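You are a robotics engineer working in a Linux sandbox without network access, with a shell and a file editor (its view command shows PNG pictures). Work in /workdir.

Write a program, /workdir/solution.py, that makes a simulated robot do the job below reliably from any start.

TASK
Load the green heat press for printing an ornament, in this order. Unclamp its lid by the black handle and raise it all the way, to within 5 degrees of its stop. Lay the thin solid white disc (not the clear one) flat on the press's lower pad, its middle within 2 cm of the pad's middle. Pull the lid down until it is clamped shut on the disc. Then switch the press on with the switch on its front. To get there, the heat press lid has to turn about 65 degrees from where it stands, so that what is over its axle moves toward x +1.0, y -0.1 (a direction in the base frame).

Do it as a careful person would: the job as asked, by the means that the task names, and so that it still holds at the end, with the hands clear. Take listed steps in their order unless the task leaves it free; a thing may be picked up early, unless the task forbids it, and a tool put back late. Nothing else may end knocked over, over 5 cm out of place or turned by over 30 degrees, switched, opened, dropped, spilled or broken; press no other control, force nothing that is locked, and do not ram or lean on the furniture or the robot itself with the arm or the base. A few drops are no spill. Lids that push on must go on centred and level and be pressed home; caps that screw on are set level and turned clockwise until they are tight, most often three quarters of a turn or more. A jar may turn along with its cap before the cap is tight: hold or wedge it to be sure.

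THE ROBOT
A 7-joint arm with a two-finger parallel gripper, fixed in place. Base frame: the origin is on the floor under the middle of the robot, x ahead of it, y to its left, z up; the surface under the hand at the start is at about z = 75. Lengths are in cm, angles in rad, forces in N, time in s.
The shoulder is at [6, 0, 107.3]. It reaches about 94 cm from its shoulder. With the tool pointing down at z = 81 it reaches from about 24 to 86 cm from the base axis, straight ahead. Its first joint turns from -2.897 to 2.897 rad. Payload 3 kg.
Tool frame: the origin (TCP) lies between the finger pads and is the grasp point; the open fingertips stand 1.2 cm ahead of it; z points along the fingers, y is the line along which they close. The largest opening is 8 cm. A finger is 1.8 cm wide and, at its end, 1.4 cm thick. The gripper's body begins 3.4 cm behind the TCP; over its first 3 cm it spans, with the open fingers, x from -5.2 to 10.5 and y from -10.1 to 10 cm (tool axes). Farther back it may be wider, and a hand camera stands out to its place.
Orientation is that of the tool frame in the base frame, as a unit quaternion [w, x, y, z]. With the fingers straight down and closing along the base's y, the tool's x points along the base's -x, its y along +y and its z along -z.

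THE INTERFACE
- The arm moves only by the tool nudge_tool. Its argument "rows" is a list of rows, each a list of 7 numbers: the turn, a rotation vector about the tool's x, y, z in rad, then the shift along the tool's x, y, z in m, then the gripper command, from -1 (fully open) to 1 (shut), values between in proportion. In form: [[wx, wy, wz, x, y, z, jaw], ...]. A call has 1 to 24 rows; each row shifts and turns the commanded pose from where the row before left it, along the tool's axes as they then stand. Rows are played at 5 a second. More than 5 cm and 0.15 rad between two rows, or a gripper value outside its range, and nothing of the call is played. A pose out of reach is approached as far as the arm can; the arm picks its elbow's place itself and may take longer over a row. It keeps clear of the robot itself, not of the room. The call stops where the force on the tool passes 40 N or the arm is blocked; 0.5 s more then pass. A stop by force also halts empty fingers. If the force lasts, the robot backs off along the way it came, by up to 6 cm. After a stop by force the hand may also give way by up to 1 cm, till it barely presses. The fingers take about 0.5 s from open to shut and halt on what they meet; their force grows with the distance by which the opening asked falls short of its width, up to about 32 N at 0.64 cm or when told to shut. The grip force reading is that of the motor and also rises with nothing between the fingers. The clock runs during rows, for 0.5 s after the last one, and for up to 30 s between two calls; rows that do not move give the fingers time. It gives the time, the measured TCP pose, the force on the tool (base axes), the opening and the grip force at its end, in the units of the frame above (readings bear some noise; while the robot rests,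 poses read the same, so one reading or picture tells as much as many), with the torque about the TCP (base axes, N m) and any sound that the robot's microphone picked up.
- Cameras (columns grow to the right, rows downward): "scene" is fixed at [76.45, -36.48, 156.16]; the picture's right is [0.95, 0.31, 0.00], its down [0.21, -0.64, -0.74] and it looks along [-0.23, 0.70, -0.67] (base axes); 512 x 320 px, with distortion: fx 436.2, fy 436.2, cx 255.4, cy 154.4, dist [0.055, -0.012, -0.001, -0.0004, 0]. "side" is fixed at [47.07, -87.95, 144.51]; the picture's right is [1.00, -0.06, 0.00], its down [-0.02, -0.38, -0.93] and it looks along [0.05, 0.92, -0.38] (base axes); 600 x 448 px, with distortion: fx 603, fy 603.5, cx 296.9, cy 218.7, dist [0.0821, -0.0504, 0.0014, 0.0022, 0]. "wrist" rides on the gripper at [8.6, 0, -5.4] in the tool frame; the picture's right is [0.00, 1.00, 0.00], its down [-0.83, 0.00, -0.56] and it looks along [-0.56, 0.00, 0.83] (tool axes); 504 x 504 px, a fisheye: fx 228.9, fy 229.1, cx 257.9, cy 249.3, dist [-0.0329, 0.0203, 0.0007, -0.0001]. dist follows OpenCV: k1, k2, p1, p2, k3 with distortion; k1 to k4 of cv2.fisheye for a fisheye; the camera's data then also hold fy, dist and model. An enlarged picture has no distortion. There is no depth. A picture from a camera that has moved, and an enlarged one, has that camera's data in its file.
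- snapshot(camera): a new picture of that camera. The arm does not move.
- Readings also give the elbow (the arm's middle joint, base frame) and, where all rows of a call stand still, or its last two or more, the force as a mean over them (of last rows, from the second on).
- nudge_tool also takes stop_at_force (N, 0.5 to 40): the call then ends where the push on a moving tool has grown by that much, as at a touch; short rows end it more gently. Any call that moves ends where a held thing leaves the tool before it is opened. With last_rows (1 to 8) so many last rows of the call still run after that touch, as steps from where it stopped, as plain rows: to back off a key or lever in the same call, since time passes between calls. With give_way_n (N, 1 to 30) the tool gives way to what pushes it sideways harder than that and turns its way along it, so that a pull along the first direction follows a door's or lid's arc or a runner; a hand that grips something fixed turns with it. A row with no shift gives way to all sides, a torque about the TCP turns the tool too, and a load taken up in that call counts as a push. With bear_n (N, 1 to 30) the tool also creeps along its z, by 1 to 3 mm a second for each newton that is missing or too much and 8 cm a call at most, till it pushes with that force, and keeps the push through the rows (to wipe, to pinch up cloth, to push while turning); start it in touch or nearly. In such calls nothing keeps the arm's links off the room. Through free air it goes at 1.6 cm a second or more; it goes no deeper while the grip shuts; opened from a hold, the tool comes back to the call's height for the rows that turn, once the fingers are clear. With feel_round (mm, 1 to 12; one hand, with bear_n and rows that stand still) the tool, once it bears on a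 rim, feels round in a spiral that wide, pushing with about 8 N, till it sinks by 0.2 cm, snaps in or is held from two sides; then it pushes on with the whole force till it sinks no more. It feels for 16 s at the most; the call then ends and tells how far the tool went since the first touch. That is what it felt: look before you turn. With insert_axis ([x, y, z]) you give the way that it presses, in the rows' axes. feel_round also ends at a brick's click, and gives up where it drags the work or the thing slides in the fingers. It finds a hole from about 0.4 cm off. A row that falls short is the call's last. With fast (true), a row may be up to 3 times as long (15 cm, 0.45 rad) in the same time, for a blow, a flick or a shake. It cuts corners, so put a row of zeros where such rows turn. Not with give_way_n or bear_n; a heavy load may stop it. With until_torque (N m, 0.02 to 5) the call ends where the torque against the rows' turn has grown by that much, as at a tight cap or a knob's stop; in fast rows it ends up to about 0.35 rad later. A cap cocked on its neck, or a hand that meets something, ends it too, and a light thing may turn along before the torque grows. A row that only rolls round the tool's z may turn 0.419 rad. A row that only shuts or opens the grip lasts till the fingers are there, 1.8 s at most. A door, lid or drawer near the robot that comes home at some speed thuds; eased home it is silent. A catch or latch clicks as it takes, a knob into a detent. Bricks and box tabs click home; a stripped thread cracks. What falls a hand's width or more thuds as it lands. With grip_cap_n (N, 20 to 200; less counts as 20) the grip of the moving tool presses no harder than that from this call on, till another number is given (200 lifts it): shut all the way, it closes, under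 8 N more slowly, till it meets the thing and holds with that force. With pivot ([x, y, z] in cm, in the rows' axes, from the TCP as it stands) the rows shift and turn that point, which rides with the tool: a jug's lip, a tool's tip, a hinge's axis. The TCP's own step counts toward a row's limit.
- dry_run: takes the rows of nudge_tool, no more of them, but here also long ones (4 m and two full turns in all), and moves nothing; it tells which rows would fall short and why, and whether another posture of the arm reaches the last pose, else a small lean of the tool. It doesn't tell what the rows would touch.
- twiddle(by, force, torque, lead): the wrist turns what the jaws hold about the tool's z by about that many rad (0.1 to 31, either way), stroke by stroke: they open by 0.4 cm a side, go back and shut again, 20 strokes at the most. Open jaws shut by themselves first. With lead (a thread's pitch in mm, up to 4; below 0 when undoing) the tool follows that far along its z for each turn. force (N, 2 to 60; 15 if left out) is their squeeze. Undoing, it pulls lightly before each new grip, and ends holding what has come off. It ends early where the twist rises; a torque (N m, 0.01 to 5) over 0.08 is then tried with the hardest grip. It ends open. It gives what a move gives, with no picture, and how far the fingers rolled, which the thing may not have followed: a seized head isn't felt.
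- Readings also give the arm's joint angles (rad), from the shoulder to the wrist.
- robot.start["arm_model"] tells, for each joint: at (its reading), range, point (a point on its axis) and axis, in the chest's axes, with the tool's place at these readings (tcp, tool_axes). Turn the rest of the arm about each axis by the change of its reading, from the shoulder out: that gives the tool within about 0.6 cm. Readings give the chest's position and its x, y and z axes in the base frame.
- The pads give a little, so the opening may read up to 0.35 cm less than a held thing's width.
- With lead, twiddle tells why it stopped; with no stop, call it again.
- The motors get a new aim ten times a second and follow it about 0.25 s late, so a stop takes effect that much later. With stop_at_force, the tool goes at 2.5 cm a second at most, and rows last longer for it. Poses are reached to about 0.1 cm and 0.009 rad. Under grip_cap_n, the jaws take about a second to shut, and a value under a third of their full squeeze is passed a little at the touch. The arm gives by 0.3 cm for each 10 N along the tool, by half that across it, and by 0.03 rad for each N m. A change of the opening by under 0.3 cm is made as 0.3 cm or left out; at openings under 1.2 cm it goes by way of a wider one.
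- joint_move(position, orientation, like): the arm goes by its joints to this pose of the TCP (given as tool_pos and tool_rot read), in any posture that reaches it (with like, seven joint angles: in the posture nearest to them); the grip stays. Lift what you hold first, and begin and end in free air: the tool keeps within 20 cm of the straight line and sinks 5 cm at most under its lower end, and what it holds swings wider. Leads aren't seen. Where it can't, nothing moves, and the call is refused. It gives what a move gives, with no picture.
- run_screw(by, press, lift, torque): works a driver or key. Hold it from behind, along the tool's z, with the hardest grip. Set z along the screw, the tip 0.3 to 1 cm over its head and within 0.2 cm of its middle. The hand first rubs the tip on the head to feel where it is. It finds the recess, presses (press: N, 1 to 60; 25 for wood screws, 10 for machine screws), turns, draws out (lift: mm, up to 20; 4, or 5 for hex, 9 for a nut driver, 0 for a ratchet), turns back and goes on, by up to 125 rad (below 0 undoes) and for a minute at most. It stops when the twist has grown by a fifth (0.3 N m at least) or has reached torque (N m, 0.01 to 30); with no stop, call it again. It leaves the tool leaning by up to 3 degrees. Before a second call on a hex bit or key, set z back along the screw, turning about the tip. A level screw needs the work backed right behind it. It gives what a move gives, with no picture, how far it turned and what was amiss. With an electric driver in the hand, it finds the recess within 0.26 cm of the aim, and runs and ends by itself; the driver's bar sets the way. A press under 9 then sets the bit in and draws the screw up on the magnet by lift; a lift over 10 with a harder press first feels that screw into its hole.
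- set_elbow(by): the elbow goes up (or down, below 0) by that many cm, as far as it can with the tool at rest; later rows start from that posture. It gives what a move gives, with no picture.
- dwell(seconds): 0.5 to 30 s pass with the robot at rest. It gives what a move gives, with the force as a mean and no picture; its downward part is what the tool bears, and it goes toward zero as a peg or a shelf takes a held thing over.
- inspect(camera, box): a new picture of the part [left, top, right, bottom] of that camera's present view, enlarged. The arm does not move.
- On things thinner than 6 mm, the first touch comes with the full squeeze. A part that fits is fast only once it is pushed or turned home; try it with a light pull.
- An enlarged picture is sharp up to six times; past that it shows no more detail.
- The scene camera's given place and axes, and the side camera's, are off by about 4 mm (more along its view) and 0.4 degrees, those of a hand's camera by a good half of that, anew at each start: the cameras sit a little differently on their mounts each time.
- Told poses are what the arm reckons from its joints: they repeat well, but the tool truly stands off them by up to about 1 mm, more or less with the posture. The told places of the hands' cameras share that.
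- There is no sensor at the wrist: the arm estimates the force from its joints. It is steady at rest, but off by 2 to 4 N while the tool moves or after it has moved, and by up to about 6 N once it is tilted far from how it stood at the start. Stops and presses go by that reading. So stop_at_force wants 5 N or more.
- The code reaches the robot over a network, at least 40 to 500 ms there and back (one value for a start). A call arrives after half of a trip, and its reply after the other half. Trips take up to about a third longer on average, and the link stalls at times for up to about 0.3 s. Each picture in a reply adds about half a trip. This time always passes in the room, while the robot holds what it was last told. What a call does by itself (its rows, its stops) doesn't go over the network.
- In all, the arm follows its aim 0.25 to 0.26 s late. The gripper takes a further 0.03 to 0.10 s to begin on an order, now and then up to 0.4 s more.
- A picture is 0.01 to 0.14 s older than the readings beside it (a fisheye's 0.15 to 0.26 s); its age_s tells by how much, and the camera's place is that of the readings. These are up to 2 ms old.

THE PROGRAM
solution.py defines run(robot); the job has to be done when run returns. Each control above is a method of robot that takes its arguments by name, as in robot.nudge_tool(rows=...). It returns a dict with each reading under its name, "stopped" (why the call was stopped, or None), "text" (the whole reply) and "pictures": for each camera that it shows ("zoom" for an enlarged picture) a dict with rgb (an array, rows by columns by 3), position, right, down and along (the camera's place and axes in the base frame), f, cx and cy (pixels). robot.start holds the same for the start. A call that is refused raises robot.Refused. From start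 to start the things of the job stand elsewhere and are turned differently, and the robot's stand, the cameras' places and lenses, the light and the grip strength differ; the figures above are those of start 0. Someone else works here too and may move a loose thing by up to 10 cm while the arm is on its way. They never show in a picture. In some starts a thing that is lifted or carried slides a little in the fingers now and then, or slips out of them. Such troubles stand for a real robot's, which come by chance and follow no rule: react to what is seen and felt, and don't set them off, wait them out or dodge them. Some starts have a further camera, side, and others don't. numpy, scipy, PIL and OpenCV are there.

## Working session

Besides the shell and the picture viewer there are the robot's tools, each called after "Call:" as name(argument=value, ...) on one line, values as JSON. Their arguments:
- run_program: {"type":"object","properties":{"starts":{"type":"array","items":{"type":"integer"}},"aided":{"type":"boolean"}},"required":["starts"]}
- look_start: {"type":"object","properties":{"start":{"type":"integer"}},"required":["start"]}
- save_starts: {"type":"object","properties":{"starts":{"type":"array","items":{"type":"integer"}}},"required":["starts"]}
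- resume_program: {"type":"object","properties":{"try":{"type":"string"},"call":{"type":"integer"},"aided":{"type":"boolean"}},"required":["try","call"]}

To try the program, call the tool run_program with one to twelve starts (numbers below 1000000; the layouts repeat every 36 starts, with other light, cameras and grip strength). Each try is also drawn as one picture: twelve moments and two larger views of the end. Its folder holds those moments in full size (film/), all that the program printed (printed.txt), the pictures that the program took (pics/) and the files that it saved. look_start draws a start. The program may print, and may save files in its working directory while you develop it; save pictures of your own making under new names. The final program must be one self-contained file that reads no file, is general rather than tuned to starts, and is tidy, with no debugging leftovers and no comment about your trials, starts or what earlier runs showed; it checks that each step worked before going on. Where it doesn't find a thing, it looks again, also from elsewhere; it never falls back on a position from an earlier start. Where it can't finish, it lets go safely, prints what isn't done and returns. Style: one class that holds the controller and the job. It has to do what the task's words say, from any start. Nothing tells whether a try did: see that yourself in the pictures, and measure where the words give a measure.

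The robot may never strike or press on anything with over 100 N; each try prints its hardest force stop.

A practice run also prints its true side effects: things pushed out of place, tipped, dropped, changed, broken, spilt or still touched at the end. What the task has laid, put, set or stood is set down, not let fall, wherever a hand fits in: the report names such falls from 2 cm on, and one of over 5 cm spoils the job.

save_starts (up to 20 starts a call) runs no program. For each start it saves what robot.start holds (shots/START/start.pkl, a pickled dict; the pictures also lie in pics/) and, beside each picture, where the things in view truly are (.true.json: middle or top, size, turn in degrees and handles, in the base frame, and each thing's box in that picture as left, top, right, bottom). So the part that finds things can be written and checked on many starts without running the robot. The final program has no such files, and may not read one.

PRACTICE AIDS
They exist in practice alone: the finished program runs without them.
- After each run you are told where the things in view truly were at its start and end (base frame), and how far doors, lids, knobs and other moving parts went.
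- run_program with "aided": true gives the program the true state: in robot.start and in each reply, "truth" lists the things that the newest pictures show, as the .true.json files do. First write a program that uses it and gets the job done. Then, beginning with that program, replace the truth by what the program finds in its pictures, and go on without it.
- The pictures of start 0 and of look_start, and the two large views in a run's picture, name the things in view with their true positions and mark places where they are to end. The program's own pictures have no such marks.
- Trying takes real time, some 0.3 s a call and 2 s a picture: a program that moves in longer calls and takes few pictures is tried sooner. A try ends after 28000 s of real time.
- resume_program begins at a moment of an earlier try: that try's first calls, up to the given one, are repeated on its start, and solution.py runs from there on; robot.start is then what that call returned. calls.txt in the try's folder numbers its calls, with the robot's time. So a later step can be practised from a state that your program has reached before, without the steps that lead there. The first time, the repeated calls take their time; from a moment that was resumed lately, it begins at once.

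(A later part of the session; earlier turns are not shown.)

Call:
run_program(starts=[200,201,202,203,204,205,206,207,208,209,210,211])

```text
start 200: the program ran to its end; ended at 152 s after 78 calls; force stops 0; side effects: none; picture: runs/024_start200/film.png
truly, at the start (base frame, cm): heat press lid middle [73.6, 32.0, 84.0], turned to -0.0 degrees (shut 0.0, open 65.0); white print blank middle [52.6, 19.3, 75.1], turned -97.0 degrees; heat press switch middle [63.4, 27.7, 77.1], slid to 0.0 (shut 0.0, open 1.4)
truly, at the end (base frame, cm): heat press lid middle [73.6, 31.9, 84.1], turned to 0.1 degrees (shut 0.0, open 65.0); white print blank middle [72.8, 31.3, 81.1], turned -97.0 degrees; heat press switch middle [63.3, 26.1, 77.1], slid to 1.4 (shut 0.0, open 1.4); heat press middle [79.0, 31.9, 81.2], turned -90.0 degrees; start key middle [78.0, 4.0, 98.7], slid to -0.0 (shut 0.0, open 0.2); engraver switch middle [73.3, -1.3, 95.0], slid to 0.0 (shut 0.0, open 1.4); laser engraver middle [84.0, 4.0, 86.8], turned -90.0 degrees; clear acrylic blank middle [64.5, -6.5, 75.1], turned -90.0 degrees; engraver drawer middle [81.5, 4.0, 78.1], slid to 0.0 (shut 0.0, open 15.5)
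truly, parts that move: heat press lid turns from 0 (shut) to 65 (open) degrees: -0 at the start, -0 to 65 on the way, 0.1 at the end; heat press switch slides from 0 (shut) to 14 (open) mm: 0 at the start, 0 to 14 on the way, 14 at the end; engraver switch slides from 0 (shut) to 14 (open) mm: 0 at the start, 0 to 0 on the way, 0 at the end; start key slides from 0 (shut) to 2 (open) mm: -0 at the start, -0 to -0 on the way, -0 at the end; engraver drawer slides from 0 (shut) to 155 (open) mm: 0 at the start, 0 to 0 on the way, 0 at the end; turntable plate turns from 0 (shut) to 360 (open) degrees: 0 at the start, 0 to 0 on the way, 0 at the end; turntable switch slides from 0 (shut) to 14 (open) mm: 0 at the start, 0 to 0 on the way, 0 at the end
The disc is clamped in the press and the press is on.

start 201: the program ran to its end; ended at 149 s after 79 calls; force stops 0; side effects: none; picture: runs/024_start201/film.png
truly, at the start (base frame, cm): heat press lid middle [73.6, 37.0, 84.0], turned to -0.0 degrees (shut 0.0, open 65.0); white print blank middle [46.7, 3.2, 75.1], turned 158.0 degrees; heat press switch middle [63.4, 32.7, 77.1], slid to 0.0 (shut 0.0, open 1.4); start key middle [78.0, 9.0, 98.7], slid to -0.0 (shut 0.0, open 0.2); engraver switch middle [73.4, 3.7, 95.0], slid to 0.0 (shut 0.0, open 1.4); laser engraver middle [84.0, 9.0, 86.8], turned -90.0 degrees
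truly, at the end (base frame, cm): heat press lid middle [73.6, 36.9, 84.1], turned to 0.1 degrees (shut 0.0, open 65.0); white print blank middle [72.8, 36.4, 81.1], turned 158.0 degrees; heat press switch middle [63.4, 31.2, 77.1], slid to 1.4 (shut 0.0, open 1.4); heat press middle [79.0, 37.0, 81.2], turned -90.0 degrees; start key middle [78.0, 9.0, 98.7], slid to -0.0 (shut 0.0, open 0.2); engraver switch middle [73.4, 3.7, 95.0], slid to 0.0 (shut 0.0, open 1.4); laser engraver middle [84.0, 9.0, 86.8], turned -90.0 degrees; clear acrylic blank middle [64.5, -1.5, 75.1], turned -90.0 degrees; engraver drawer middle [81.5, 9.0, 78.1], slid to 0.0 (shut 0.0, open 15.5)
truly, parts that move: heat press lid turns from 0 (shut) to 65 (open) degrees: -0 at the start, -0 to 65 on the way, 0.1 at the end; heat press switch slides from 0 (shut) to 14 (open) mm: 0 at the start, 0 to 14 on the way, 14 at the end; start key slides from 0 (shut) to 2 (open) mm: -0 at the start, -0 to -0 on the way, -0 at the end; engraver switch slides from 0 (shut) to 14 (open) mm: 0 at the start, 0 to 0 on the way, 0 at the end; engraver drawer slides from 0 (shut) to 155 (open) mm: 0 at the start, 0 to 0 on the way, 0 at the end; turntable switch slides from 0 (shut) to 14 (open) mm: 0 at the start, 0 to 0 on the way, 0 at the end; turntable plate turns from 0 (shut) to 360 (open) degrees: 0 at the start, 0 to 0 on the way, 0 at the end
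The disc is clamped in the press and the press is on.

start 202: the program ran to its end; ended at 170 s after 79 calls; force stops 0; side effects: none; picture: runs/024_start202/film.png
truly, at the start (base frame, cm): heat press lid middle [73.6, 32.0, 84.0], turned to -0.0 degrees (shut 0.0, open 65.0); white print blank middle [45.3, -7.8, 75.1], turned 59.0 degrees; heat press switch middle [63.4, 27.7, 77.1], slid to 0.0 (shut 0.0, open 1.4); engraver switch middle [73.4, -1.3, 95.0], slid to 0.0 (shut 0.0, open 1.4); start key middle [78.0, 4.0, 98.7], slid to -0.0 (shut 0.0, open 0.2)
truly, at the end (base frame, cm): heat press lid middle [73.6, 31.9, 84.1], turned to 0.1 degrees (shut 0.0, open 65.0); white print blank middle [72.5, 31.3, 81.1], turned 58.0 degrees; heat press switch middle [63.3, 26.2, 77.1], slid to 1.4 (shut 0.0, open 1.4); heat press middle [79.0, 32.0, 81.2], turned -90.0 degrees; start key middle [78.0, 4.0, 98.7], slid to -0.0 (shut 0.0, open 0.2); engraver switch middle [73.4, -1.3, 95.0], slid to 0.0 (shut 0.0, open 1.4); laser engraver middle [84.0, 4.0, 86.8], turned -90.0 degrees; clear acrylic blank middle [64.5, -6.5, 75.1], turned -90.0 degrees; engraver drawer middle [81.5, 4.0, 78.1], slid to 0.0 (shut 0.0, open 15.5)
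truly, parts that move: heat press lid turns from 0 (shut) to 65 (open) degrees: -0 at the start, -0 to 65 on the way, 0.1 at the end; heat press switch slides from 0 (shut) to 14 (open) mm: 0 at the start, 0 to 14 on the way, 14 at the end; engraver switch slides from 0 (shut) to 14 (open) mm: 0 at the start, 0 to 0 on the way, 0 at the end; start key slides from 0 (shut) to 2 (open) mm: -0 at the start, -0 to -0 on the way, -0 at the end; engraver drawer slides from 0 (shut) to 155 (open) mm: 0 at the start, 0 to 0 on the way, 0 at the end; turntable switch slides from 0 (shut) to 14 (open) mm: 0 at the start, 0 to 0 on the way, 0 at the end; turntable plate turns from 0 (shut) to 360 (open) degrees: 0 at the start, 0 to 0 on the way, 0 at the end; kitchen scale tare button slides from 0 (shut) to 2 (open) mm: -0 at the start, -0 to -0 on the way, -0 at the end
The disc is clamped in the press and the press is on.

start 203: the program ran to its end; ended at 160 s after 78 calls; force stops 0; side effects: none; picture: runs/024_start203/film.png
truly, at the start (base frame, cm): heat press lid middle [73.1, 31.4, 84.0], turned to -0.0 degrees (shut 0.0, open 65.0); white print blank middle [47.9, 24.2, 75.1], turned -92.0 degrees; heat press switch middle [62.8, 27.3, 77.1], slid to 0.0 (shut 0.0, open 1.4); engraver switch middle [73.3, -1.3, 95.0], slid to 0.0 (shut 0.0, open 1.4); start key middle [78.0, 4.0, 98.7], slid to -0.0 (shut 0.0, open 0.2)
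truly, at the end (base frame, cm): heat press lid middle [73.1, 31.4, 84.1], turned to 0.1 degrees (shut 0.0, open 65.0); white print blank middle [72.3, 30.8, 81.1], turned -92.0 degrees; heat press switch middle [62.7, 25.9, 77.1], slid to 1.4 (shut 0.0, open 1.4); heat press middle [78.5, 31.2, 81.2], turned -91.0 degrees; start key middle [78.0, 4.0, 98.7], slid to -0.0 (shut 0.0, open 0.2); engraver switch middle [73.3, -1.3, 95.0], slid to 0.0 (shut 0.0, open 1.4); laser engraver middle [84.0, 4.0, 86.8], turned -90.0 degrees; clear acrylic blank middle [64.5, -6.5, 75.1], turned -90.0 degrees; engraver drawer middle [81.5, 4.0, 78.1], slid to 0.0 (shut 0.0, open 15.5)
truly, parts that move: heat press lid turns from 0 (shut) to 65 (open) degrees: -0 at the start, -0 to 65 on the way, 0.1 at the end; heat press switch slides from 0 (shut) to 14 (open) mm: 0 at the start, 0 to 14 on the way, 14 at the end; engraver switch slides from 0 (shut) to 14 (open) mm: 0 at the start, 0 to 0 on the way, 0 at the end; start key slides from 0 (shut) to 2 (open) mm: -0 at the start, -0 to -0 on the way, -0 at the end; engraver drawer slides from 0 (shut) to 155 (open) mm: 0 at the start, 0 to 0 on the way, 0 at the end; turntable plate turns from 0 (shut) to 360 (open) degrees: 0 at the start, 0 to 0 on the way, 0 at the end
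The disc is clamped in the press and the press is on.

start 204: the program ran to its end; ended at 186 s after 86 calls; force stops 0; side effects: none; picture: runs/024_start204/film.png
truly, at the start (base frame, cm): heat press lid middle [68.6, 32.0, 84.0], turned to -0.0 degrees (shut 0.0, open 65.0); white print blank middle [40.3, 28.9, 75.1], turned 177.0 degrees; heat press switch middle [58.4, 27.7, 77.1], slid to 0.0 (shut 0.0, open 1.4)
truly, at the end (base frame, cm): heat press lid middle [68.6, 31.9, 84.1], turned to 0.1 degrees (shut 0.0, open 65.0); white print blank middle [67.6, 31.4, 81.1], turned 174.0 degrees; heat press switch middle [58.3, 26.2, 77.1], slid to 1.4 (shut 0.0, open 1.4); heat press middle [74.0, 31.9, 81.2], turned -90.0 degrees; start key middle [73.0, 4.0, 98.7], slid to -0.0 (shut 0.0, open 0.2); engraver switch middle [68.4, -1.3, 95.0], slid to 0.0 (shut 0.0, open 1.4); laser engraver middle [79.0, 4.0, 86.8], turned -90.0 degrees; clear acrylic blank middle [59.5, -6.5, 75.1], turned -90.0 degrees; engraver drawer middle [76.5, 4.0, 78.1], slid to 0.0 (shut 0.0, open 15.5)
truly, parts that move: heat press lid turns from 0 (shut) to 65 (open) degrees: -0 at the start, -0 to 65 on the way, 0.1 at the end; heat press switch slides from 0 (shut) to 14 (open) mm: 0 at the start, 0 to 14 on the way, 14 at the end; engraver switch slides from 0 (shut) to 14 (open) mm: 0 at the start, 0 to 0 on the way, 0 at the end; start key slides from 0 (shut) to 2 (open) mm: -0 at the start, -0 to -0 on the way, -0 at the end; engraver drawer slides from 0 (shut) to 155 (open) mm: 0 at the start, 0 to 0 on the way, 0 at the end; turntable plate turns from 0 (shut) to 360 (open) degrees: 0 at the start, 0 to 0 on the way, 0 at the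 end
The disc is clamped in the press and the press is on.

start 205: the program ran to its end; ended at 157 s after 78 calls; force stops 0; side effects: none; picture: runs/024_start205/film.png
truly, at the start (base frame, cm): heat press lid middle [25.9, 71.2, 84.0], turned to -0.0 degrees (shut 0.0, open 65.0); white print blank middle [26.6, 32.0, 75.1], turned -131.0 degrees; heat press switch middle [21.6, 60.9, 77.1], slid to 0.0 (shut 0.0, open 1.4)
truly, at the end (base frame, cm): heat press lid middle [25.9, 71.0, 84.1], turned to 0.1 degrees (shut 0.0, open 65.0); white print blank middle [25.6, 69.9, 81.1], turned -131.0 degrees; heat press switch middle [22.8, 59.7, 77.1], slid to 1.4 (shut 0.0, open 1.4); heat press middle [29.7, 74.8, 81.2], turned -45.0 degrees; start key middle [48.8, 54.5, 98.7], slid to -0.0 (shut 0.0, open 0.2); engraver switch middle [49.2, 47.4, 95.0], slid to 0.0 (shut 0.0, open 1.4); laser engraver middle [53.0, 58.7, 86.8], turned -45.0 degrees; clear acrylic blank middle [46.7, 37.5, 75.1], turned -45.0 degrees; engraver drawer middle [51.2, 56.9, 78.1], slid to 0.0 (shut 0.0, open 15.5)
truly, parts that move: heat press lid turns from 0 (shut) to 65 (open) degrees: -0 at the start, -0 to 65 on the way, 0.1 at the end; heat press switch slides from 0 (shut) to 14 (open) mm: 0 at the start, 0 to 14 on the way, 14 at the end; engraver switch slides from 0 (shut) to 14 (open) mm: 0 at the start, 0 to 0 on the way, 0 at the end; start key slides from 0 (shut) to 2 (open) mm: -0 at the start, -0 to -0 on the way, -0 at the end; engraver drawer slides from 0 (shut) to 155 (open) mm: 0 at the start, 0 to 0 on the way, 0 at the end; turntable switch slides from 0 (shut) to 14 (open) mm: 0 at the start, 0 to 0 on the way,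 0 at the end; turntable plate turns from 0 (shut) to 360 (open) degrees: 0 at the start, 0 to 0 on the way, 0 at the end
The disc is clamped in the press and the press is on.

start 206: the program ran to its end; ended at 167 s after 77 calls; force stops 0; side effects: none; picture: runs/024_start206/film.png
truly, at the start (base frame, cm): heat press lid middle [70.5, 27.8, 84.0], turned to -0.0 degrees (shut 0.0, open 65.0); white print blank middle [48.6, 25.7, 75.1], turned -92.0 degrees; heat press switch middle [60.0, 24.2, 77.1], slid to 0.0 (shut 0.0, open 1.4)
truly, at the end (base frame, cm): heat press lid middle [70.5, 27.8, 84.1], turned to 0.1 degrees (shut 0.0, open 65.0); white print blank middle [69.5, 27.3, 81.1], turned -92.0 degrees; heat press switch middle [59.9, 22.8, 77.1], slid to 1.4 (shut 0.0, open 1.4); heat press middle [75.9, 27.4, 81.2], turned -94.0 degrees; engraver switch middle [73.3, -1.3, 95.0], slid to 0.0 (shut 0.0, open 1.4); start key middle [78.0, 4.0, 98.7], slid to -0.0 (shut 0.0, open 0.2); clear acrylic blank middle [64.5, -6.5, 75.1], turned -90.0 degrees; laser engraver middle [84.0, 4.0, 86.8], turned -90.0 degrees; engraver drawer middle [81.5, 4.0, 78.1], slid to 0.0 (shut 0.0, open 15.5)
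truly, parts that move: heat press lid turns from 0 (shut) to 65 (open) degrees: -0 at the start, -0 to 65 on the way, 0.1 at the end; heat press switch slides from 0 (shut) to 14 (open) mm: 0 at the start, 0 to 14 on the way, 14 at the end; engraver switch slides from 0 (shut) to 14 (open) mm: 0 at the start, 0 to 0 on the way, 0 at the end; start key slides from 0 (shut) to 2 (open) mm: -0 at the start, -0 to -0 on the way, -0 at the end; engraver drawer slides from 0 (shut) to 155 (open) mm: 0 at the start, 0 to 0 on the way, 0 at the end; turntable switch slides from 0 (shut) to 14 (open) mm: 0 at the start, 0 to 0 on the way, 0 at the end; turntable plate turns from 0 (shut) to 360 (open) degrees: 0 at the start, 0 to 0 on the way, 0 at the end
The disc is clamped in the press and the press is on.

start 207: the program ran to its end; ended at 159 s after 78 calls; force stops 0; side effects: none; picture: runs/024_start207/film.png
truly, at the start (base frame, cm): heat press lid middle [74.7, -29.4, 84.0], turned to -0.0 degrees (shut 0.0, open 65.0); white print blank middle [59.1, -16.3, 75.1], turned -38.0 degrees; heat press switch middle [64.4, -25.2, 77.1], slid to 0.0 (shut 0.0, open 1.4); start key middle [58.0, -52.3, 98.7], slid to -0.0 (shut 0.0, open 0.2); engraver switch middle [51.0, -52.8, 95.0], slid to 0.0 (shut 0.0, open 1.4); laser engraver middle [62.2, -56.6, 86.8], turned -135.0 degrees
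truly, at the end (base frame, cm): heat press lid middle [74.6, -29.4, 84.1], turned to 0.1 degrees (shut 0.0, open 65.0); white print blank middle [73.4, -29.0, 81.1], turned -87.0 degrees; heat press switch middle [63.4, -26.2, 77.1], slid to 1.4 (shut 0.0, open 1.4); heat press middle [78.5, -33.2, 81.2], turned -135.0 degrees; start key middle [58.0, -52.3, 98.7], slid to -0.0 (shut 0.0, open 0.2); engraver switch middle [51.0, -52.8, 95.0], slid to 0.0 (shut 0.0, open 1.4); laser engraver middle [62.2, -56.6, 86.8], turned -135.0 degrees; clear acrylic blank middle [41.0, -50.2, 75.1], turned -135.0 degrees; engraver drawer middle [60.4, -54.8, 78.1], slid to 0.0 (shut 0.0, open 15.5)
truly, parts that move: heat press lid turns from 0 (shut) to 65 (open) degrees: -0 at the start, -0 to 65 on the way, 0.1 at the end; heat press switch slides from 0 (shut) to 14 (open) mm: 0 at the start, 0 to 14 on the way, 14 at the end; start key slides from 0 (shut) to 2 (open) mm: -0 at the start, -0 to -0 on the way, -0 at the end; engraver switch slides from 0 (shut) to 14 (open) mm: 0 at the start, 0 to 0 on the way, 0 at the end; engraver drawer slides from 0 (shut) to 155 (open) mm: 0 at the start, 0 to 0 on the way, 0 at the end; turntable switch slides from 0 (shut) to 14 (open) mm: 0 at the start, 0 to 0 on the way, 0 at the end; turntable plate turns from 0 (shut) to 360 (open) degrees: 0 at the start, 0 to 0 on the way, 0 at the end
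The disc is clamped in the press and the press is on.

start 208: the program ran to its end; ended at 142 s after 82 calls; force stops 0; side effects: none; picture: runs/024_start208/film.png
truly, at the start (base frame, cm): heat press lid middle [78.6, 32.0, 84.0], turned to -0.0 degrees (shut 0.0, open 65.0); white print blank middle [62.5, 2.9, 75.1], turned 150.0 degrees; heat press switch middle [68.4, 27.7, 77.1], slid to 0.0 (shut 0.0, open 1.4)
truly, at the end (base frame, cm): heat press lid middle [78.6, 31.9, 84.1], turned to 0.1 degrees (shut 0.0, open 65.0); white print blank middle [77.7, 31.3, 81.1], turned 148.0 degrees; heat press switch middle [68.3, 26.2, 77.1], slid to 1.4 (shut 0.0, open 1.4); heat press middle [84.0, 31.9, 81.2], turned -90.0 degrees; start key middle [83.0, 4.0, 98.7], slid to -0.0 (shut 0.0, open 0.2); engraver switch middle [78.3, -1.3, 95.0], slid to 0.0 (shut 0.0, open 1.4); laser engraver middle [89.0, 4.0, 86.8], turned -90.0 degrees; clear acrylic blank middle [69.5, -6.5, 75.1], turned -90.0 degrees; engraver drawer middle [86.5, 4.0, 78.1], slid to 0.0 (shut 0.0, open 15.5)
truly, parts that move: heat press lid turns from 0 (shut) to 65 (open) degrees: -0 at the start, -0 to 65 on the way, 0.1 at the end; heat press switch slides from 0 (shut) to 14 (open) mm: 0 at the start, 0 to 14 on the way, 14 at the end; engraver switch slides from 0 (shut) to 14 (open) mm: 0 at the start, 0 to 0 on the way, 0 at the end; start key slides from 0 (shut) to 2 (open) mm: -0 at the start, -0 to -0 on the way, -0 at the end; engraver drawer slides from 0 (shut) to 155 (open) mm: 0 at the start, 0 to 0 on the way, 0 at the end; turntable switch slides from 0 (shut) to 14 (open) mm: 0 at the start, 0 to 0 on the way, 0 at the end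; turntable plate turns from 0 (shut) to 360 (open) degrees: 0 at the start, 0 to 0 on the way, 0 at the end
The disc is clamped in the press and the press is on.

start 209: the program ran to its end; ended at 149 s after 86 calls; force stops 1, the hardest at 40 N; side effects: none; picture: runs/024_start209/film.png
truly, at the start (base frame, cm): heat press lid middle [78.6, 37.0, 84.0], turned to -0.0 degrees (shut 0.0, open 65.0); white print blank middle [63.6, 17.8, 75.1], turned -74.0 degrees; heat press switch middle [68.4, 32.7, 77.1], slid to 0.0 (shut 0.0, open 1.4); engraver switch middle [78.4, 3.7, 95.0], slid to 0.0 (shut 0.0, open 1.4)
truly, at the end (base frame, cm): heat press lid middle [78.6, 36.9, 84.1], turned to 0.1 degrees (shut 0.0, open 65.0); white print blank middle [77.8, 36.1, 81.1], turned -75.0 degrees; heat press switch middle [68.3, 31.1, 77.1], slid to 1.4 (shut 0.0, open 1.4); heat press middle [84.0, 36.9, 81.2], turned -90.0 degrees; start key middle [83.0, 9.0, 98.7], slid to -0.0 (shut 0.0, open 0.2); engraver switch middle [78.4, 3.7, 95.0], slid to 0.0 (shut 0.0, open 1.4); laser engraver middle [89.0, 9.0, 86.8], turned -90.0 degrees; clear acrylic blank middle [69.5, -1.5, 75.1], turned -90.0 degrees; engraver drawer middle [86.5, 9.0, 78.1], slid to 0.0 (shut 0.0, open 15.5)
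truly, parts that move: heat press lid turns from 0 (shut) to 65 (open) degrees: -0 at the start, -0 to 65 on the way, 0.1 at the end; heat press switch slides from 0 (shut) to 14 (open) mm: 0 at the start, 0 to 14 on the way, 14 at the end; engraver switch slides from 0 (shut) to 14 (open) mm: 0 at the start, 0 to 0 on the way, 0 at the end; start key slides from 0 (shut) to 2 (open) mm: -0 at the start, -0 to -0 on the way, -0 at the end; engraver drawer slides from 0 (shut) to 155 (open) mm: 0 at the start, 0 to 0 on the way, 0 at the end; turntable switch slides from 0 (shut) to 14 (open) mm: 0 at the start, 0 to 0 on the way, 0 at the end; turntable plate turns from 0 (shut) to 360 (open) degrees: 0 at the start, 0 to 0 on the way, 0 at the end
The disc is clamped in the press and the press is on.

start 210: the program ran to its end; ended at 209 s after 98 calls; force stops 0; side effects: none; picture: runs/024_start210/film.png
truly, at the start (base frame, cm): heat press lid middle [78.6, 37.0, 84.0], turned to -0.0 degrees (shut 0.0, open 65.0); white print blank middle [57.3, 19.8, 75.1], turned 41.0 degrees; heat press switch middle [68.4, 32.7, 77.1], slid to 0.0 (shut 0.0, open 1.4)
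truly, at the end (base frame, cm): heat press lid middle [78.6, 37.0, 84.1], turned to 0.1 degrees (shut 0.0, open 65.0); white print blank middle [77.7, 36.4, 81.1], turned 35.0 degrees; heat press switch middle [68.3, 31.2, 77.1], slid to 1.4 (shut 0.0, open 1.4); heat press middle [84.0, 37.0, 81.2], turned -90.0 degrees; start key middle [83.0, 9.0, 98.7], slid to -0.0 (shut 0.0, open 0.2); engraver switch middle [78.4, 3.7, 95.0], slid to 0.0 (shut 0.0, open 1.4); laser engraver middle [89.0, 9.0, 86.8], turned -90.0 degrees; clear acrylic blank middle [69.5, -1.5, 75.1], turned -90.0 degrees; engraver drawer middle [86.5, 9.0, 78.1], slid to 0.0 (shut 0.0, open 15.5)
truly, parts that move: heat press lid turns from 0 (shut) to 65 (open) degrees: -0 at the start, -0 to 65 on the way, 0.1 at the end; heat press switch slides from 0 (shut) to 14 (open) mm: 0 at the start, 0 to 14 on the way, 14 at the end; engraver switch slides from 0 (shut) to 14 (open) mm: 0 at the start, 0 to 0 on the way, 0 at the end; start key slides from 0 (shut) to 2 (open) mm: -0 at the start, -0 to -0 on the way, -0 at the end; engraver drawer slides from 0 (shut) to 155 (open) mm: 0 at the start, 0 to 0 on the way, 0 at the end; turntable switch slides from 0 (shut) to 14 (open) mm: 0 at the start, 0 to 0 on the way, 0 at the end; turntable plate turns from 0 (shut) to 360 (open) degrees: 0 at the start, 0 to 0 on the way, 0 at the end
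The disc has left the fingers; looking for it again.
The disc is clamped in the press and the press is on.

start 211: the program ran to its end; ended at 188 s after 108 calls; force stops 0; side effects: none; picture: runs/024_start211/film.png
truly, at the start (base frame, cm): heat press lid middle [73.6, 37.0, 84.0], turned to -0.0 degrees (shut 0.0, open 65.0); white print blank middle [36.7, -2.4, 75.1], turned 160.0 degrees; heat press switch middle [63.4, 32.7, 77.1], slid to 0.0 (shut 0.0, open 1.4)
truly, at the end (base frame, cm): heat press lid middle [73.6, 36.8, 84.1], turned to 0.1 degrees (shut 0.0, open 65.0); white print blank middle [72.9, 36.4, 81.1], turned 163.0 degrees; heat press switch middle [63.4, 31.1, 77.1], slid to 1.4 (shut 0.0, open 1.4); heat press middle [79.0, 36.9, 81.2], turned -90.0 degrees; start key middle [78.0, 9.0, 98.7], slid to -0.0 (shut 0.0, open 0.2); engraver switch middle [73.4, 3.7, 95.0], slid to 0.0 (shut 0.0, open 1.4); laser engraver middle [84.0, 9.0, 86.8], turned -90.0 degrees; clear acrylic blank middle [64.5, -1.5, 75.1], turned -90.0 degrees; engraver drawer middle [81.5, 9.0, 78.1], slid to 0.0 (shut 0.0, open 15.5)
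truly, parts that move: heat press lid turns from 0 (shut) to 65 (open) degrees: -0 at the start, -0 to 65 on the way, 0.1 at the end; heat press switch slides from 0 (shut) to 14 (open) mm: 0 at the start, 0 to 14 on the way, 14 at the end; engraver switch slides from 0 (shut) to 14 (open) mm: 0 at the start, 0 to 0 on the way, 0 at the end; start key slides from 0 (shut) to 2 (open) mm: -0 at the start, -0 to -0 on the way, -0 at the end; engraver drawer slides from 0 (shut) to 155 (open) mm: 0 at the start, 0 to 0 on the way, 0 at the end; turntable switch slides from 0 (shut) to 14 (open) mm: 0 at the start, 0 to 0 on the way, 0 at the end; turntable plate turns from 0 (shut) to 360 (open) degrees: 0 at the start, 0 to 0 on the way, 0 at the end; kitchen scale tare button slides from 0 (shut) to 2 (open) mm: -0 at the start, -0 to -0 on the way, -0 at the end
The disc is clamped in the press and the press is on.
```

```bash
cd /workdir; grep -n 'STOP' runs/024_start209/log.txt | cut -c1-260; sed -n '/find_disc/,/take_posture/p' runs/024_start209/log.txt | cut -c1-170; echo; sed -n '/find_disc/,/take_posture/p' runs/024_start211/log.txt | cut -c1-170; grep -l short runs/024*/log.txt
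```

```text
9: 12  15.0 set_gap<take_handle      [-11.51   0.07  89.98] F [-2.  1. -3.] gap 2.38 elb [-52. -23. 129.] q [ 0.6   0.59  0.06  1.92 -2.24  0.85  1.05] STOP stopped in row 1: the force on the tool passed its limit at 40 N (the readings a 
15: 18  32.4 swing<open_lid           [  9.16  -0.03 111.99] F [-4. -1. -3.] gap 2.82 elb [-45. -26. 121.] q [ 0.31  0.88  0.28  0.94 -0.94  0.65 -0.6 ] STOP stopped in row 16: the force on the tool changed by as much as was asked; the co 
38: 44  62.4 touch_down<pick_disc     [ -8.65 -24.71  76.27] F [1. 1. 1.] gap 7.99 elb [-45. -32. 125.] q [ 0.16  0.74  0.03  1.86 -0.06  0.48  0.23] STOP stopped in row 13: the force on the tool changed by as much as was asked; the co 
44: 50  79.7 touch_down<carry_disc    [-0.29 -0.57 82.37] F [-0.  0.  0.] gap 7.38 elb [-44. -22. 116.] q [ 0.49  1.05 -0.02  1.11 -0.1   0.81  0.54] STOP stopped in row 15: the force on the tool changed by as much as was asked; the co 
74: 79 136.8 switch_on<attempt        [-11.98  -6.22  77.92] F [-2.  0. -1.] gap 7.99 elb [-46. -27. 124.] q [ 0.26  0.78  0.28  1.79 -1.38  0.64  1.9 ] STOP stopped in row 19: the force on the tool changed by as much as was asked; the co 
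 26  43.3 find_disc<load_disc      [-30.04 -19.95 111.95] F [1. 1. 1.] gap 7.99 elb [-75. -36. 140.] q [ 0.29 -0.33  0.08  2.3   0.03  1.17  0.35]  
   disc [-14.49 -18.95  75.3 ] r 3.73 e 0.95 b 0.17
 29  46.3 line_up<pick_disc        [-17.08 -18.96  83.23] F [ 1.  1. -1.] gap 7.99 elb [-52. -31. 132.] q [ 0.26  0.44  0.05  2.17 -0.08  0.47  0.38]  
 30  47.9 line_up<pick_disc        [-14.52 -18.9   79.27] F [ 0.  1. -1.] gap 7.99 elb [-48. -30. 129.] q [ 0.26  0.58  0.04  2.05 -0.09  0.44  0.37]  
   fit dark 2 [ 0.01  0.02 -0.02] 0.82
   disc [ -8.79 -24.66  75.3 ] r 3.70 e 0.94 b 0.27
 34  49.3 set_gap<leave_disc       [-14.52 -18.9   79.27] F [ 0.  1. -1.] gap 7.99 elb [-48. -30. 129.] q [ 0.26  0.58  0.04  2.05 -0.09  0.44  0.37]  
 35  51.3 leave_disc<pick_disc     [-17.01 -18.88  87.2 ] F [-0. -1.  0.] gap 7.99 elb [-54. -31. 134.] q [ 0.26  0.36  0.06  2.17 -0.07  0.55  0.37]  
 36  52.7 line_up<pick_disc        [-17.03 -24.62  83.21] F [ 1.  1. -0.] gap 7.99 elb [-52. -33. 133.] q [ 0.18  0.42  0.04  2.22 -0.06  0.44  0.26]  
 37  54.6 line_up<pick_disc        [ -8.85 -24.64  79.26] F [ 1.  0. -1.] gap 7.99 elb [-46. -32. 127.] q [ 0.16  0.67  0.03  1.89 -0.06  0.52  0.23]  
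   fit dark 2 [ 0.   -0.05 -0.01] 0.76
   disc [ -8.72 -24.76  75.3 ] r 3.70 e 0.92 b 0.21
 41  56.5 pick_disc<load_disc      [ -8.64 -24.67  77.54] F [1. 1. 1.] gap 7.99 elb [-45. -32. 126.] q [ 0.16  0.71  0.03  1.87 -0.06  0.49  0.23]  
 42  58.1 touch_down<pick_disc     [ -8.67 -24.71  76.78] F [1. 1. 1.] gap 7.99 elb [-45. -32. 125.] q [ 0.16  0.73  0.03  1.86 -0.06  0.48  0.23]  
 43  59.3 touch_down<pick_disc     [ -8.64 -24.73  76.7 ] F [1. 1. 0.] gap 7.99 elb [-45. -32. 125.] q [ 0.16  0.73  0.03  1.86 -0.06  0.48  0.23]  
 44  62.4 touch_down<pick_disc     [ -8.65 -24.71  76.27] F [1. 1. 1.] gap 7.99 elb [-45. -32. 125.] q [ 0.16  0.74  0.03  1.86 -0.06  0.48  0.23] STOP stopped in row 13:
 45  63.6 set_gap<pick_disc        [ -8.65 -24.72  76.28] F [1. 1. 0.] gap 7.41 elb [-45. -32. 125.] q [ 0.16  0.74  0.03  1.86 -0.06  0.48  0.23]  
 46  69.0 carry_disc<load_disc     [-18.83  -2.56  77.91] F [ 0.  1. -1.] gap 7.41 elb [-50. -22. 127.] q [ 0.57  0.68  0.    1.93 -0.09  0.48  0.65]  
 47  73.2 carry_disc<load_disc     [-0.3  -0.56 83.97] F [ 1. -0. -1.] gap 7.41 elb [-44. -22. 117.] q [ 0.5   1.02 -0.02  1.13 -0.1   0.83  0.55]  
 48  75.0 touch_down<carry_disc    [-0.27 -0.56 82.94] F [ 0. -0. -2.] gap 7.41 elb [-44. -22. 116.] q [ 0.5   1.04 -0.02  1.12 -0.1   0.81  0.55]  
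 49  76.2 touch_down<carry_disc    [-0.25 -0.55 82.87] F [ 1.  0. -1.] gap 7.41 elb [-44. -22. 116.] q [ 0.5   1.04 -0.02  1.12 -0.1   0.81  0.55]  
 50  79.7 touch_down<carry_disc    [-0.29 -0.57 82.37] F [-0.  0.  0.] gap 7.38 elb [-44. -22. 116.] q [ 0.49  1.05 -0.02  1.11 -0.1   0.81  0.54] STOP stopped in row 15:
 51  80.9 set_gap<leave_disc       [-0.29 -0.57 82.37] F [-0.  0. -0.] gap 7.99 elb [-44. -22. 116.] q [ 0.49  1.05 -0.02  1.11 -0.1   0.81  0.54]  
 52  84.0 leave_disc<load_disc     [-17.14  -2.93  90.4 ] F [-0. -0. -1.] gap 7.99 elb [-55. -25. 133.] q [ 0.6   0.43 -0.04  1.99 -0.16  0.57  0.69]  
 53  86.2 overview<load_disc       [-25.97  -3.94 112.  ] F [ 0.  0. -1.] gap 7.99 elb [-70. -35. 140.] q [ 0.74 -0.18 -0.07  2.3  -0.67  0.63  1.14]  
   fit dark 2 [77.91 36.64  0.14] 0.85
   fit yellow 1 [64.87] 0.37
   disc [-0.11 -0.69 81.3 ] r 3.76 e 0.99 b 0.34
 57  89.8 take_posture<take_handle [ -3.76  -6.02 121.92] F [-1.  1. -1.] gap 7.99 elb [-53. -39. 133.] q [-0.52  0.51  1.23  1.63 -1.35  0.82 -0.36]  

 25  45.7 find_disc<load_disc      [-30.11 -19.91 112.04] F [2. 1. 2.] gap 7.99 elb [-74. -40. 139.] q [ 0.44 -0.46 -0.01  2.41 -0.    1.19  0.42]  
   disc [-36.44 -38.91  75.3 ] r 3.71 e 0.99 b 0.15
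 28  49.3 line_up<pick_disc        [-30.65 -39.15  83.26] F [-0. -1. -1.] gap 7.99 elb [-58. -37. 139.] q [ 0.29  0.05 -0.34  2.79  0.04  0.36 -0.09]  
 29  51.2 line_up<pick_disc        [-36.48 -38.89  79.36] F [ 2. -1.  1.] gap 7.99 elb [-56. -36. 138.] q [ 0.26  0.11 -0.27  2.94  0.19  0.15 -0.21]  
   fit dark 2 [-0.02  0.04 -0.02] 0.86
   disc [-36.72 -39.11  75.3 ] r 3.72 e 0.91 b 0.23
 33  53.3 line_up<pick_disc        [-36.65 -39.09  79.35] F [2. 1. 1.] gap 7.99 elb [-56. -36. 138.] q [ 0.26  0.1  -0.27  2.95  0.19  0.15 -0.21]  
   fit dark 2 [-0.04 -0.01  0.01] 0.87
   disc [-36.73 -39.13  75.3 ] r 3.70 e 0.92 b 0.16
 37  55.7 pick_disc<load_disc      [-36.76 -39.1   77.61] F [1. 0. 1.] gap 7.99 elb [-53. -36. 137.] q [ 0.16  0.19 -0.14  2.93  0.33  0.09 -0.31]  
 38  57.4 touch_down<pick_disc     [-36.78 -39.08  76.86] F [ 2. -1.  0.] gap 7.99 elb [-52. -36. 136.] q [ 0.11  0.22 -0.09  2.92  0.36  0.06 -0.34]  
 39  58.6 touch_down<pick_disc     [-36.79 -39.05  76.78] F [ 2.  0. -1.] gap 7.99 elb [-52. -36. 136.] q [ 0.11  0.22 -0.08  2.92  0.36  0.06 -0.34]  
 40  61.9 touch_down<pick_disc     [-36.82 -39.11  76.29] F [1. 1. 1.] gap 7.99 elb [-52. -36. 136.] q [ 0.08  0.25 -0.05  2.91  0.37  0.04 -0.35] STOP stopped in row 13:
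 41  63.3 set_gap<pick_disc        [-36.82 -39.11  76.29] F [1. 1. 1.] gap 7.45 elb [-52. -36. 136.] q [ 0.08  0.25 -0.05  2.91  0.37  0.04 -0.35]  
 42  65.8 carry_disc<load_disc     [-30.55 -39.51  78.01] F [ 2. -0.  0.] gap 7.45 elb [-52. -35. 136.] q [ 0.2   0.25 -0.21  2.75  0.26  0.2  -0.27]  
 43  67.7 touch_down<carry_disc    [-30.5  -39.51  76.91] F [ 1. -1.  2.] gap 7.45 elb [-50. -35. 135.] q [ 0.17  0.3  -0.17  2.74  0.3   0.16 -0.3 ]  
 44  69.0 touch_down<carry_disc    [-30.49 -39.52  76.8 ] F [ 2. -1.  3.] gap 7.45 elb [-50. -35. 135.] q [ 0.16  0.3  -0.16  2.74  0.3   0.16 -0.3 ]  
 45  72.1 touch_down<carry_disc    [-30.55 -39.53  76.29] F [ 2. -2.  2.] gap 7.45 elb [-50. -35. 135.] q [ 0.15  0.32 -0.14  2.73  0.31  0.15 -0.31] STOP stopped in row 
 46  73.4 set_gap<leave_disc       [-30.54 -39.53  76.29] F [ 2. -2.  1.] gap 7.99 elb [-50. -35. 135.] q [ 0.15  0.32 -0.14  2.73  0.31  0.15 -0.31]  
 47  75.5 leave_disc<load_disc     [-30.5  -39.58  84.29] F [ 3. -0. -2.] gap 7.99 elb [-59. -37. 139.] q [ 0.28  0.01 -0.36  2.79  0.    0.39 -0.08]  
 48  78.9 overview<load_disc       [-25.93  -3.99 112.  ] F [ 2.  2. -0.] gap 7.99 elb [-71. -34. 140.] q [ 0.29 -0.31  0.43  2.41 -0.47  0.6   1.05]  
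   fit dark 2 [73.28 36.93  0.19] 0.85
   fit yellow 1 [65.81] 0.4
 51  81.6 find_disc<load_disc      [-29.92 -19.96 111.98] F [2. 0. 1.] gap 7.99 elb [-73. -39. 139.] q [ 0.43 -0.46 -0.    2.41  0.    1.19  0.42]  
   disc [-30.07 -39.35  75.3 ] r 3.73 e 0.98 b 0.16
 54  85.2 line_up<pick_disc        [-30.04 -39.38  83.24] F [1. 2. 0.] gap 7.99 elb [-58. -37. 138.] q [ 0.24  0.05 -0.29  2.84  0.12  0.18 -0.17]  
 55  86.8 line_up<pick_disc        [-30.03 -39.34  79.27] F [1. 1. 1.] gap 7.99 elb [-53. -36. 136.] q [ 0.12  0.22 -0.1   2.8   0.38  0.06 -0.37]  
   fit dark 2 [ 0.02 -0.04 -0.01] 0.85
   disc [-30.41 -39.6   75.3 ] r 3.71 e 0.92 b 0.22
 59  89.0 line_up<pick_disc        [-30.39 -39.57  79.26] F [3. 1. 0.] gap 7.99 elb [-53. -36. 136.] q [ 0.1   0.21 -0.09  2.81  0.39  0.06 -0.38]  
   fit dark 2 [-0.04  0.02  0.01] 0.85
   disc [-30.42 -39.6   75.3 ] r 3.70 e 0.91 b 0.22
 63  91.4 pick_disc<load_disc      [-30.29 -39.55  77.52] F [1. 0. 1.] gap 7.99 elb [-51. -36. 135.] q [ 0.02  0.28  0.    2.79  0.43  0.   -0.42]  
 64  93.1 touch_down<pick_disc     [-30.28 -39.54  76.81] F [ 1.  2. -1.] gap 7.99 elb [-50. -37. 135.] q [-0.01  0.31  0.03  2.78  0.44 -0.02 -0.43]  
 65  94.3 touch_down<pick_disc     [-30.27 -39.52  76.72] F [ 1.  1. -1.] gap 7.99 elb [-50. -37. 135.] q [-0.01  0.31  0.04  2.78  0.44 -0.02 -0.43]  
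 66  97.1 touch_down<pick_disc     [-30.24 -39.63  76.32] F [ 1. -1.  1.] gap 7.99 elb [-49. -37. 135.] q [-0.03  0.33  0.05  2.77  0.44 -0.03 -0.43] STOP stopped in row 
 67  98.3 set_gap<pick_disc        [-30.23 -39.62  76.32] F [ 1. -1.  1.] gap 7.45 elb [-49. -37. 135.] q [-0.03  0.33  0.05  2.77  0.44 -0.03 -0.43]  
 68 103.8 carry_disc<load_disc     [-21.06  -9.53  77.94] F [ 2.  3. -0.] gap 7.45 elb [-51. -21. 131.] q [ 0.83  0.52 -0.25  2.27  0.28  0.32  0.35]  
 69 109.1 carry_disc<load_disc     [-0.3  -0.44 83.82] F [1. 2. 1.] gap 7.42 elb [-44. -18. 121.] q [ 0.76  0.91 -0.32  1.39  0.22  0.72  0.42]  
 70 110.8 touch_down<carry_disc    [-0.39 -0.45 82.96] F [2. 0. 0.] gap 7.42 elb [-44. -18. 120.] q [ 0.75  0.92 -0.31  1.4   0.23  0.7   0.42]  
 71 112.1 touch_down<carry_disc    [-0.35 -0.47 82.88] F [3. 0. 0.] gap 7.42 elb [-44. -18. 120.] q [ 0.75  0.92 -0.31  1.4   0.23  0.7   0.42]  
 72 115.4 touch_down<carry_disc    [-0.32 -0.46 82.44] F [1. 1. 3.] gap 7.38 elb [-44. -18. 120.] q [ 0.75  0.93 -0.31  1.39  0.23  0.69  0.42] STOP stopped in row 13: th
 73 116.7 set_gap<leave_disc       [-0.32 -0.46 82.44] F [1. 1. 2.] gap 7.99 elb [-44. -18. 120.] q [ 0.75  0.93 -0.31  1.39  0.23  0.69  0.42]  
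 74 119.9 leave_disc<load_disc     [-17.04  -3.05  90.47] F [ 2. -1. -1.] gap 7.99 elb [-55. -23. 134.] q [ 1.02  0.37 -0.42  2.13  0.07  0.52  0.58]  
 75 122.2 overview<load_disc       [-25.89  -4.09 112.09] F [2. 0. 1.] gap 7.99 elb [-65. -40. 140.] q [ 1.25 -0.31 -0.48  2.37 -0.85  0.76  1.31]  
   fit dark 2 [73.24 36.91  0.19] 0.85
   fit yellow 1 [65.95] 0.4
   disc [ 0.14 -0.34 81.3 ] r 3.79 e 0.99 b 0.35
 79 127.1 take_posture<take_handle [ -3.2   -6.02 121.98] F [-0.  0.  1.] gap 7.99 elb [-51. -40. 136.] q [-0.68  0.42  1.37  1.78 -1.31  0.79 -0.3 ]  
```

```bash
cd /workdir && for d in $(grep -l 'left the fingers' runs/*/printed.txt | xargs -n1 dirname); do echo "== $d $(grep -c 'left the fingers' $d/printed.txt)"; [ -f $d/log.txt ] && grep -E 'carry_disc<load|   disc .* e 0.[89]' $d/log.txt | cut -c1-95; done; ls runs | wc -l
```

```text
== runs/022_start13 1
   disc [-24.1   -8.43  75.3 ] r 3.73 e 0.94 b 0.11
   disc [-24.17  -8.32  75.3 ] r 3.72 e 0.86 b 0.19
   disc [-35.28 -28.89  75.3 ] r 3.71 e 0.90 b 0.09
   disc [-35.44 -28.89  75.3 ] r 3.71 e 0.85 b 0.10
 61 111.4 carry_disc<load_disc     [-25.2  -27.77  78.07] F [-3.  1. -0.] gap 7.42 elb [-46. -3
   disc [-24.78 -27.78  75.3 ] r 3.73 e 0.94 b 0.15
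   disc [-24.95 -27.72  75.3 ] r 3.71 e 0.87 b 0.17
 84 148.7 carry_disc<load_disc     [-21.26 -12.16  77.94] F [-0.  1.  1.] gap 0.0 elb [-45. -23
   disc [-22.03 -16.3   75.3 ] r 3.73 e 0.95 b 0.17
   disc [-22.12 -16.17  75.3 ] r 3.72 e 0.87 b 0.20
111 187.0 carry_disc<load_disc     [-7.69 -1.23 83.95] F [-0.  1.  3.] gap 7.37 elb [-45. -16. 
112 189.2 carry_disc<load_disc     [-0.39 -0.37 83.97] F [-0.  2.  2.] gap 7.37 elb [-41. -16. 
   disc [-0.15 -0.61 81.3 ] r 3.77 e 0.99 b 0.34
== runs/022_start139 1
   disc [-36.22 -39.24  75.3 ] r 3.73 e 0.98 b 0.12
   disc [-28.08 -34.21  75.3 ] r 3.71 e 0.90 b 0.20
 46  74.2 carry_disc<load_disc     [-19.25  -3.98  78.08] F [ 1. -1.  0.] gap 7.43 elb [-50. -2
 47  76.2 carry_disc<load_disc     [-14.97  -2.36  81.95] F [ 1.  1. -1.] gap 3.97 elb [-50. -2
   disc [-17.38  -2.54  75.3 ] r 3.75 e 0.97 b 0.20
   disc [-17.31  -2.56  75.3 ] r 3.71 e 0.88 b 0.17
 66 104.6 carry_disc<load_disc     [-0.38 -0.47 83.89] F [ 0.  2. -1.] gap 7.35 elb [-45. -16. 
   disc [-0.44 -0.4  81.3 ] r 3.76 e 0.99 b 0.36
== runs/024_start210 1
   disc [-20.65 -17.22  75.3 ] r 3.73 e 0.96 b 0.16
   disc [-20.72 -17.08  75.3 ] r 3.71 e 0.91 b 0.21
 39  80.3 carry_disc<load_disc     [-15.9   -2.49  80.82] F [ 0.  1. -1.] gap 4.96 elb [-49. -2
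   disc [-18.33  -2.76  75.3 ] r 3.73 e 0.97 b 0.17
   disc [-18.36  -2.59  75.3 ] r 3.72 e 0.90 b 0.22
 59 116.6 carry_disc<load_disc     [-0.39 -0.49 83.95] F [ 0.  0. -1.] gap 7.37 elb [-45. -21. 
   disc [-0.15 -0.54 81.3 ] r 3.78 e 0.99 b 0.34
94
```

```bash
cd /workdir && for d in runs/*; do [ -f $d/log.txt ] || continue; n=$(grep -cE 'carry|load_disc' $d/log.txt); s=$(grep -E '(carry_disc<load|place_disc|lay_disc).* gap [0-6]\.' $d/log.txt | cut -c1-90); [ -n "$s" ] && echo "== $d" && echo "$s"; done; grep -il 'slip\|left the\|lost' runs/*/printed.txt; cat runs/024_start210/calls.txt | sed -n 36,42p | cut -c1-300
```

```text
== runs/020_start132
 39  72.1 carry_disc<load_disc     [-15.25  -2.21  81.63] F [-1. -0. -1.] gap 0.0 elb [-44
 64 107.5 carry_disc<load_disc     [-23.3    1.62  77.94] F [-0.  1. -1.] gap 0.0 elb [-47
== runs/021_start143
 39  65.8 carry_disc<load_disc     [-15.2   -2.37  81.59] F [ 0.  1. -2.] gap 0.0 elb [-44
== runs/022_start13
 84 148.7 carry_disc<load_disc     [-21.26 -12.16  77.94] F [-0.  1.  1.] gap 0.0 elb [-45
== runs/022_start139
 47  76.2 carry_disc<load_disc     [-14.97  -2.36  81.95] F [ 1.  1. -1.] gap 3.97 elb [-5
== runs/024_start210
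 39  80.3 carry_disc<load_disc     [-15.9   -2.49  80.82] F [ 0.  1. -1.] gap 4.96 elb [-4
runs/011_start1/printed.txt
runs/012_start0/printed.txt
runs/012_start14/printed.txt
runs/012_start16/printed.txt
runs/012_start6/printed.txt
runs/012_start7/printed.txt
runs/012_start9/printed.txt
runs/016_start108/printed.txt
runs/016_start111/printed.txt
runs/016_start116/printed.txt
runs/016_start120/printed.txt
runs/016_start123/printed.txt
runs/016_start124/printed.txt
runs/022_start13/printed.txt
runs/022_start139/printed.txt
runs/024_start210/printed.txt
36 69.4 s nudge_tool
37 73.3 s nudge_tool
38 75.8 s nudge_tool
39 80.3 s nudge_tool
40 82.0 s nudge_tool
41 84.4 s nudge_tool
42 87.2 s nudge_tool
```

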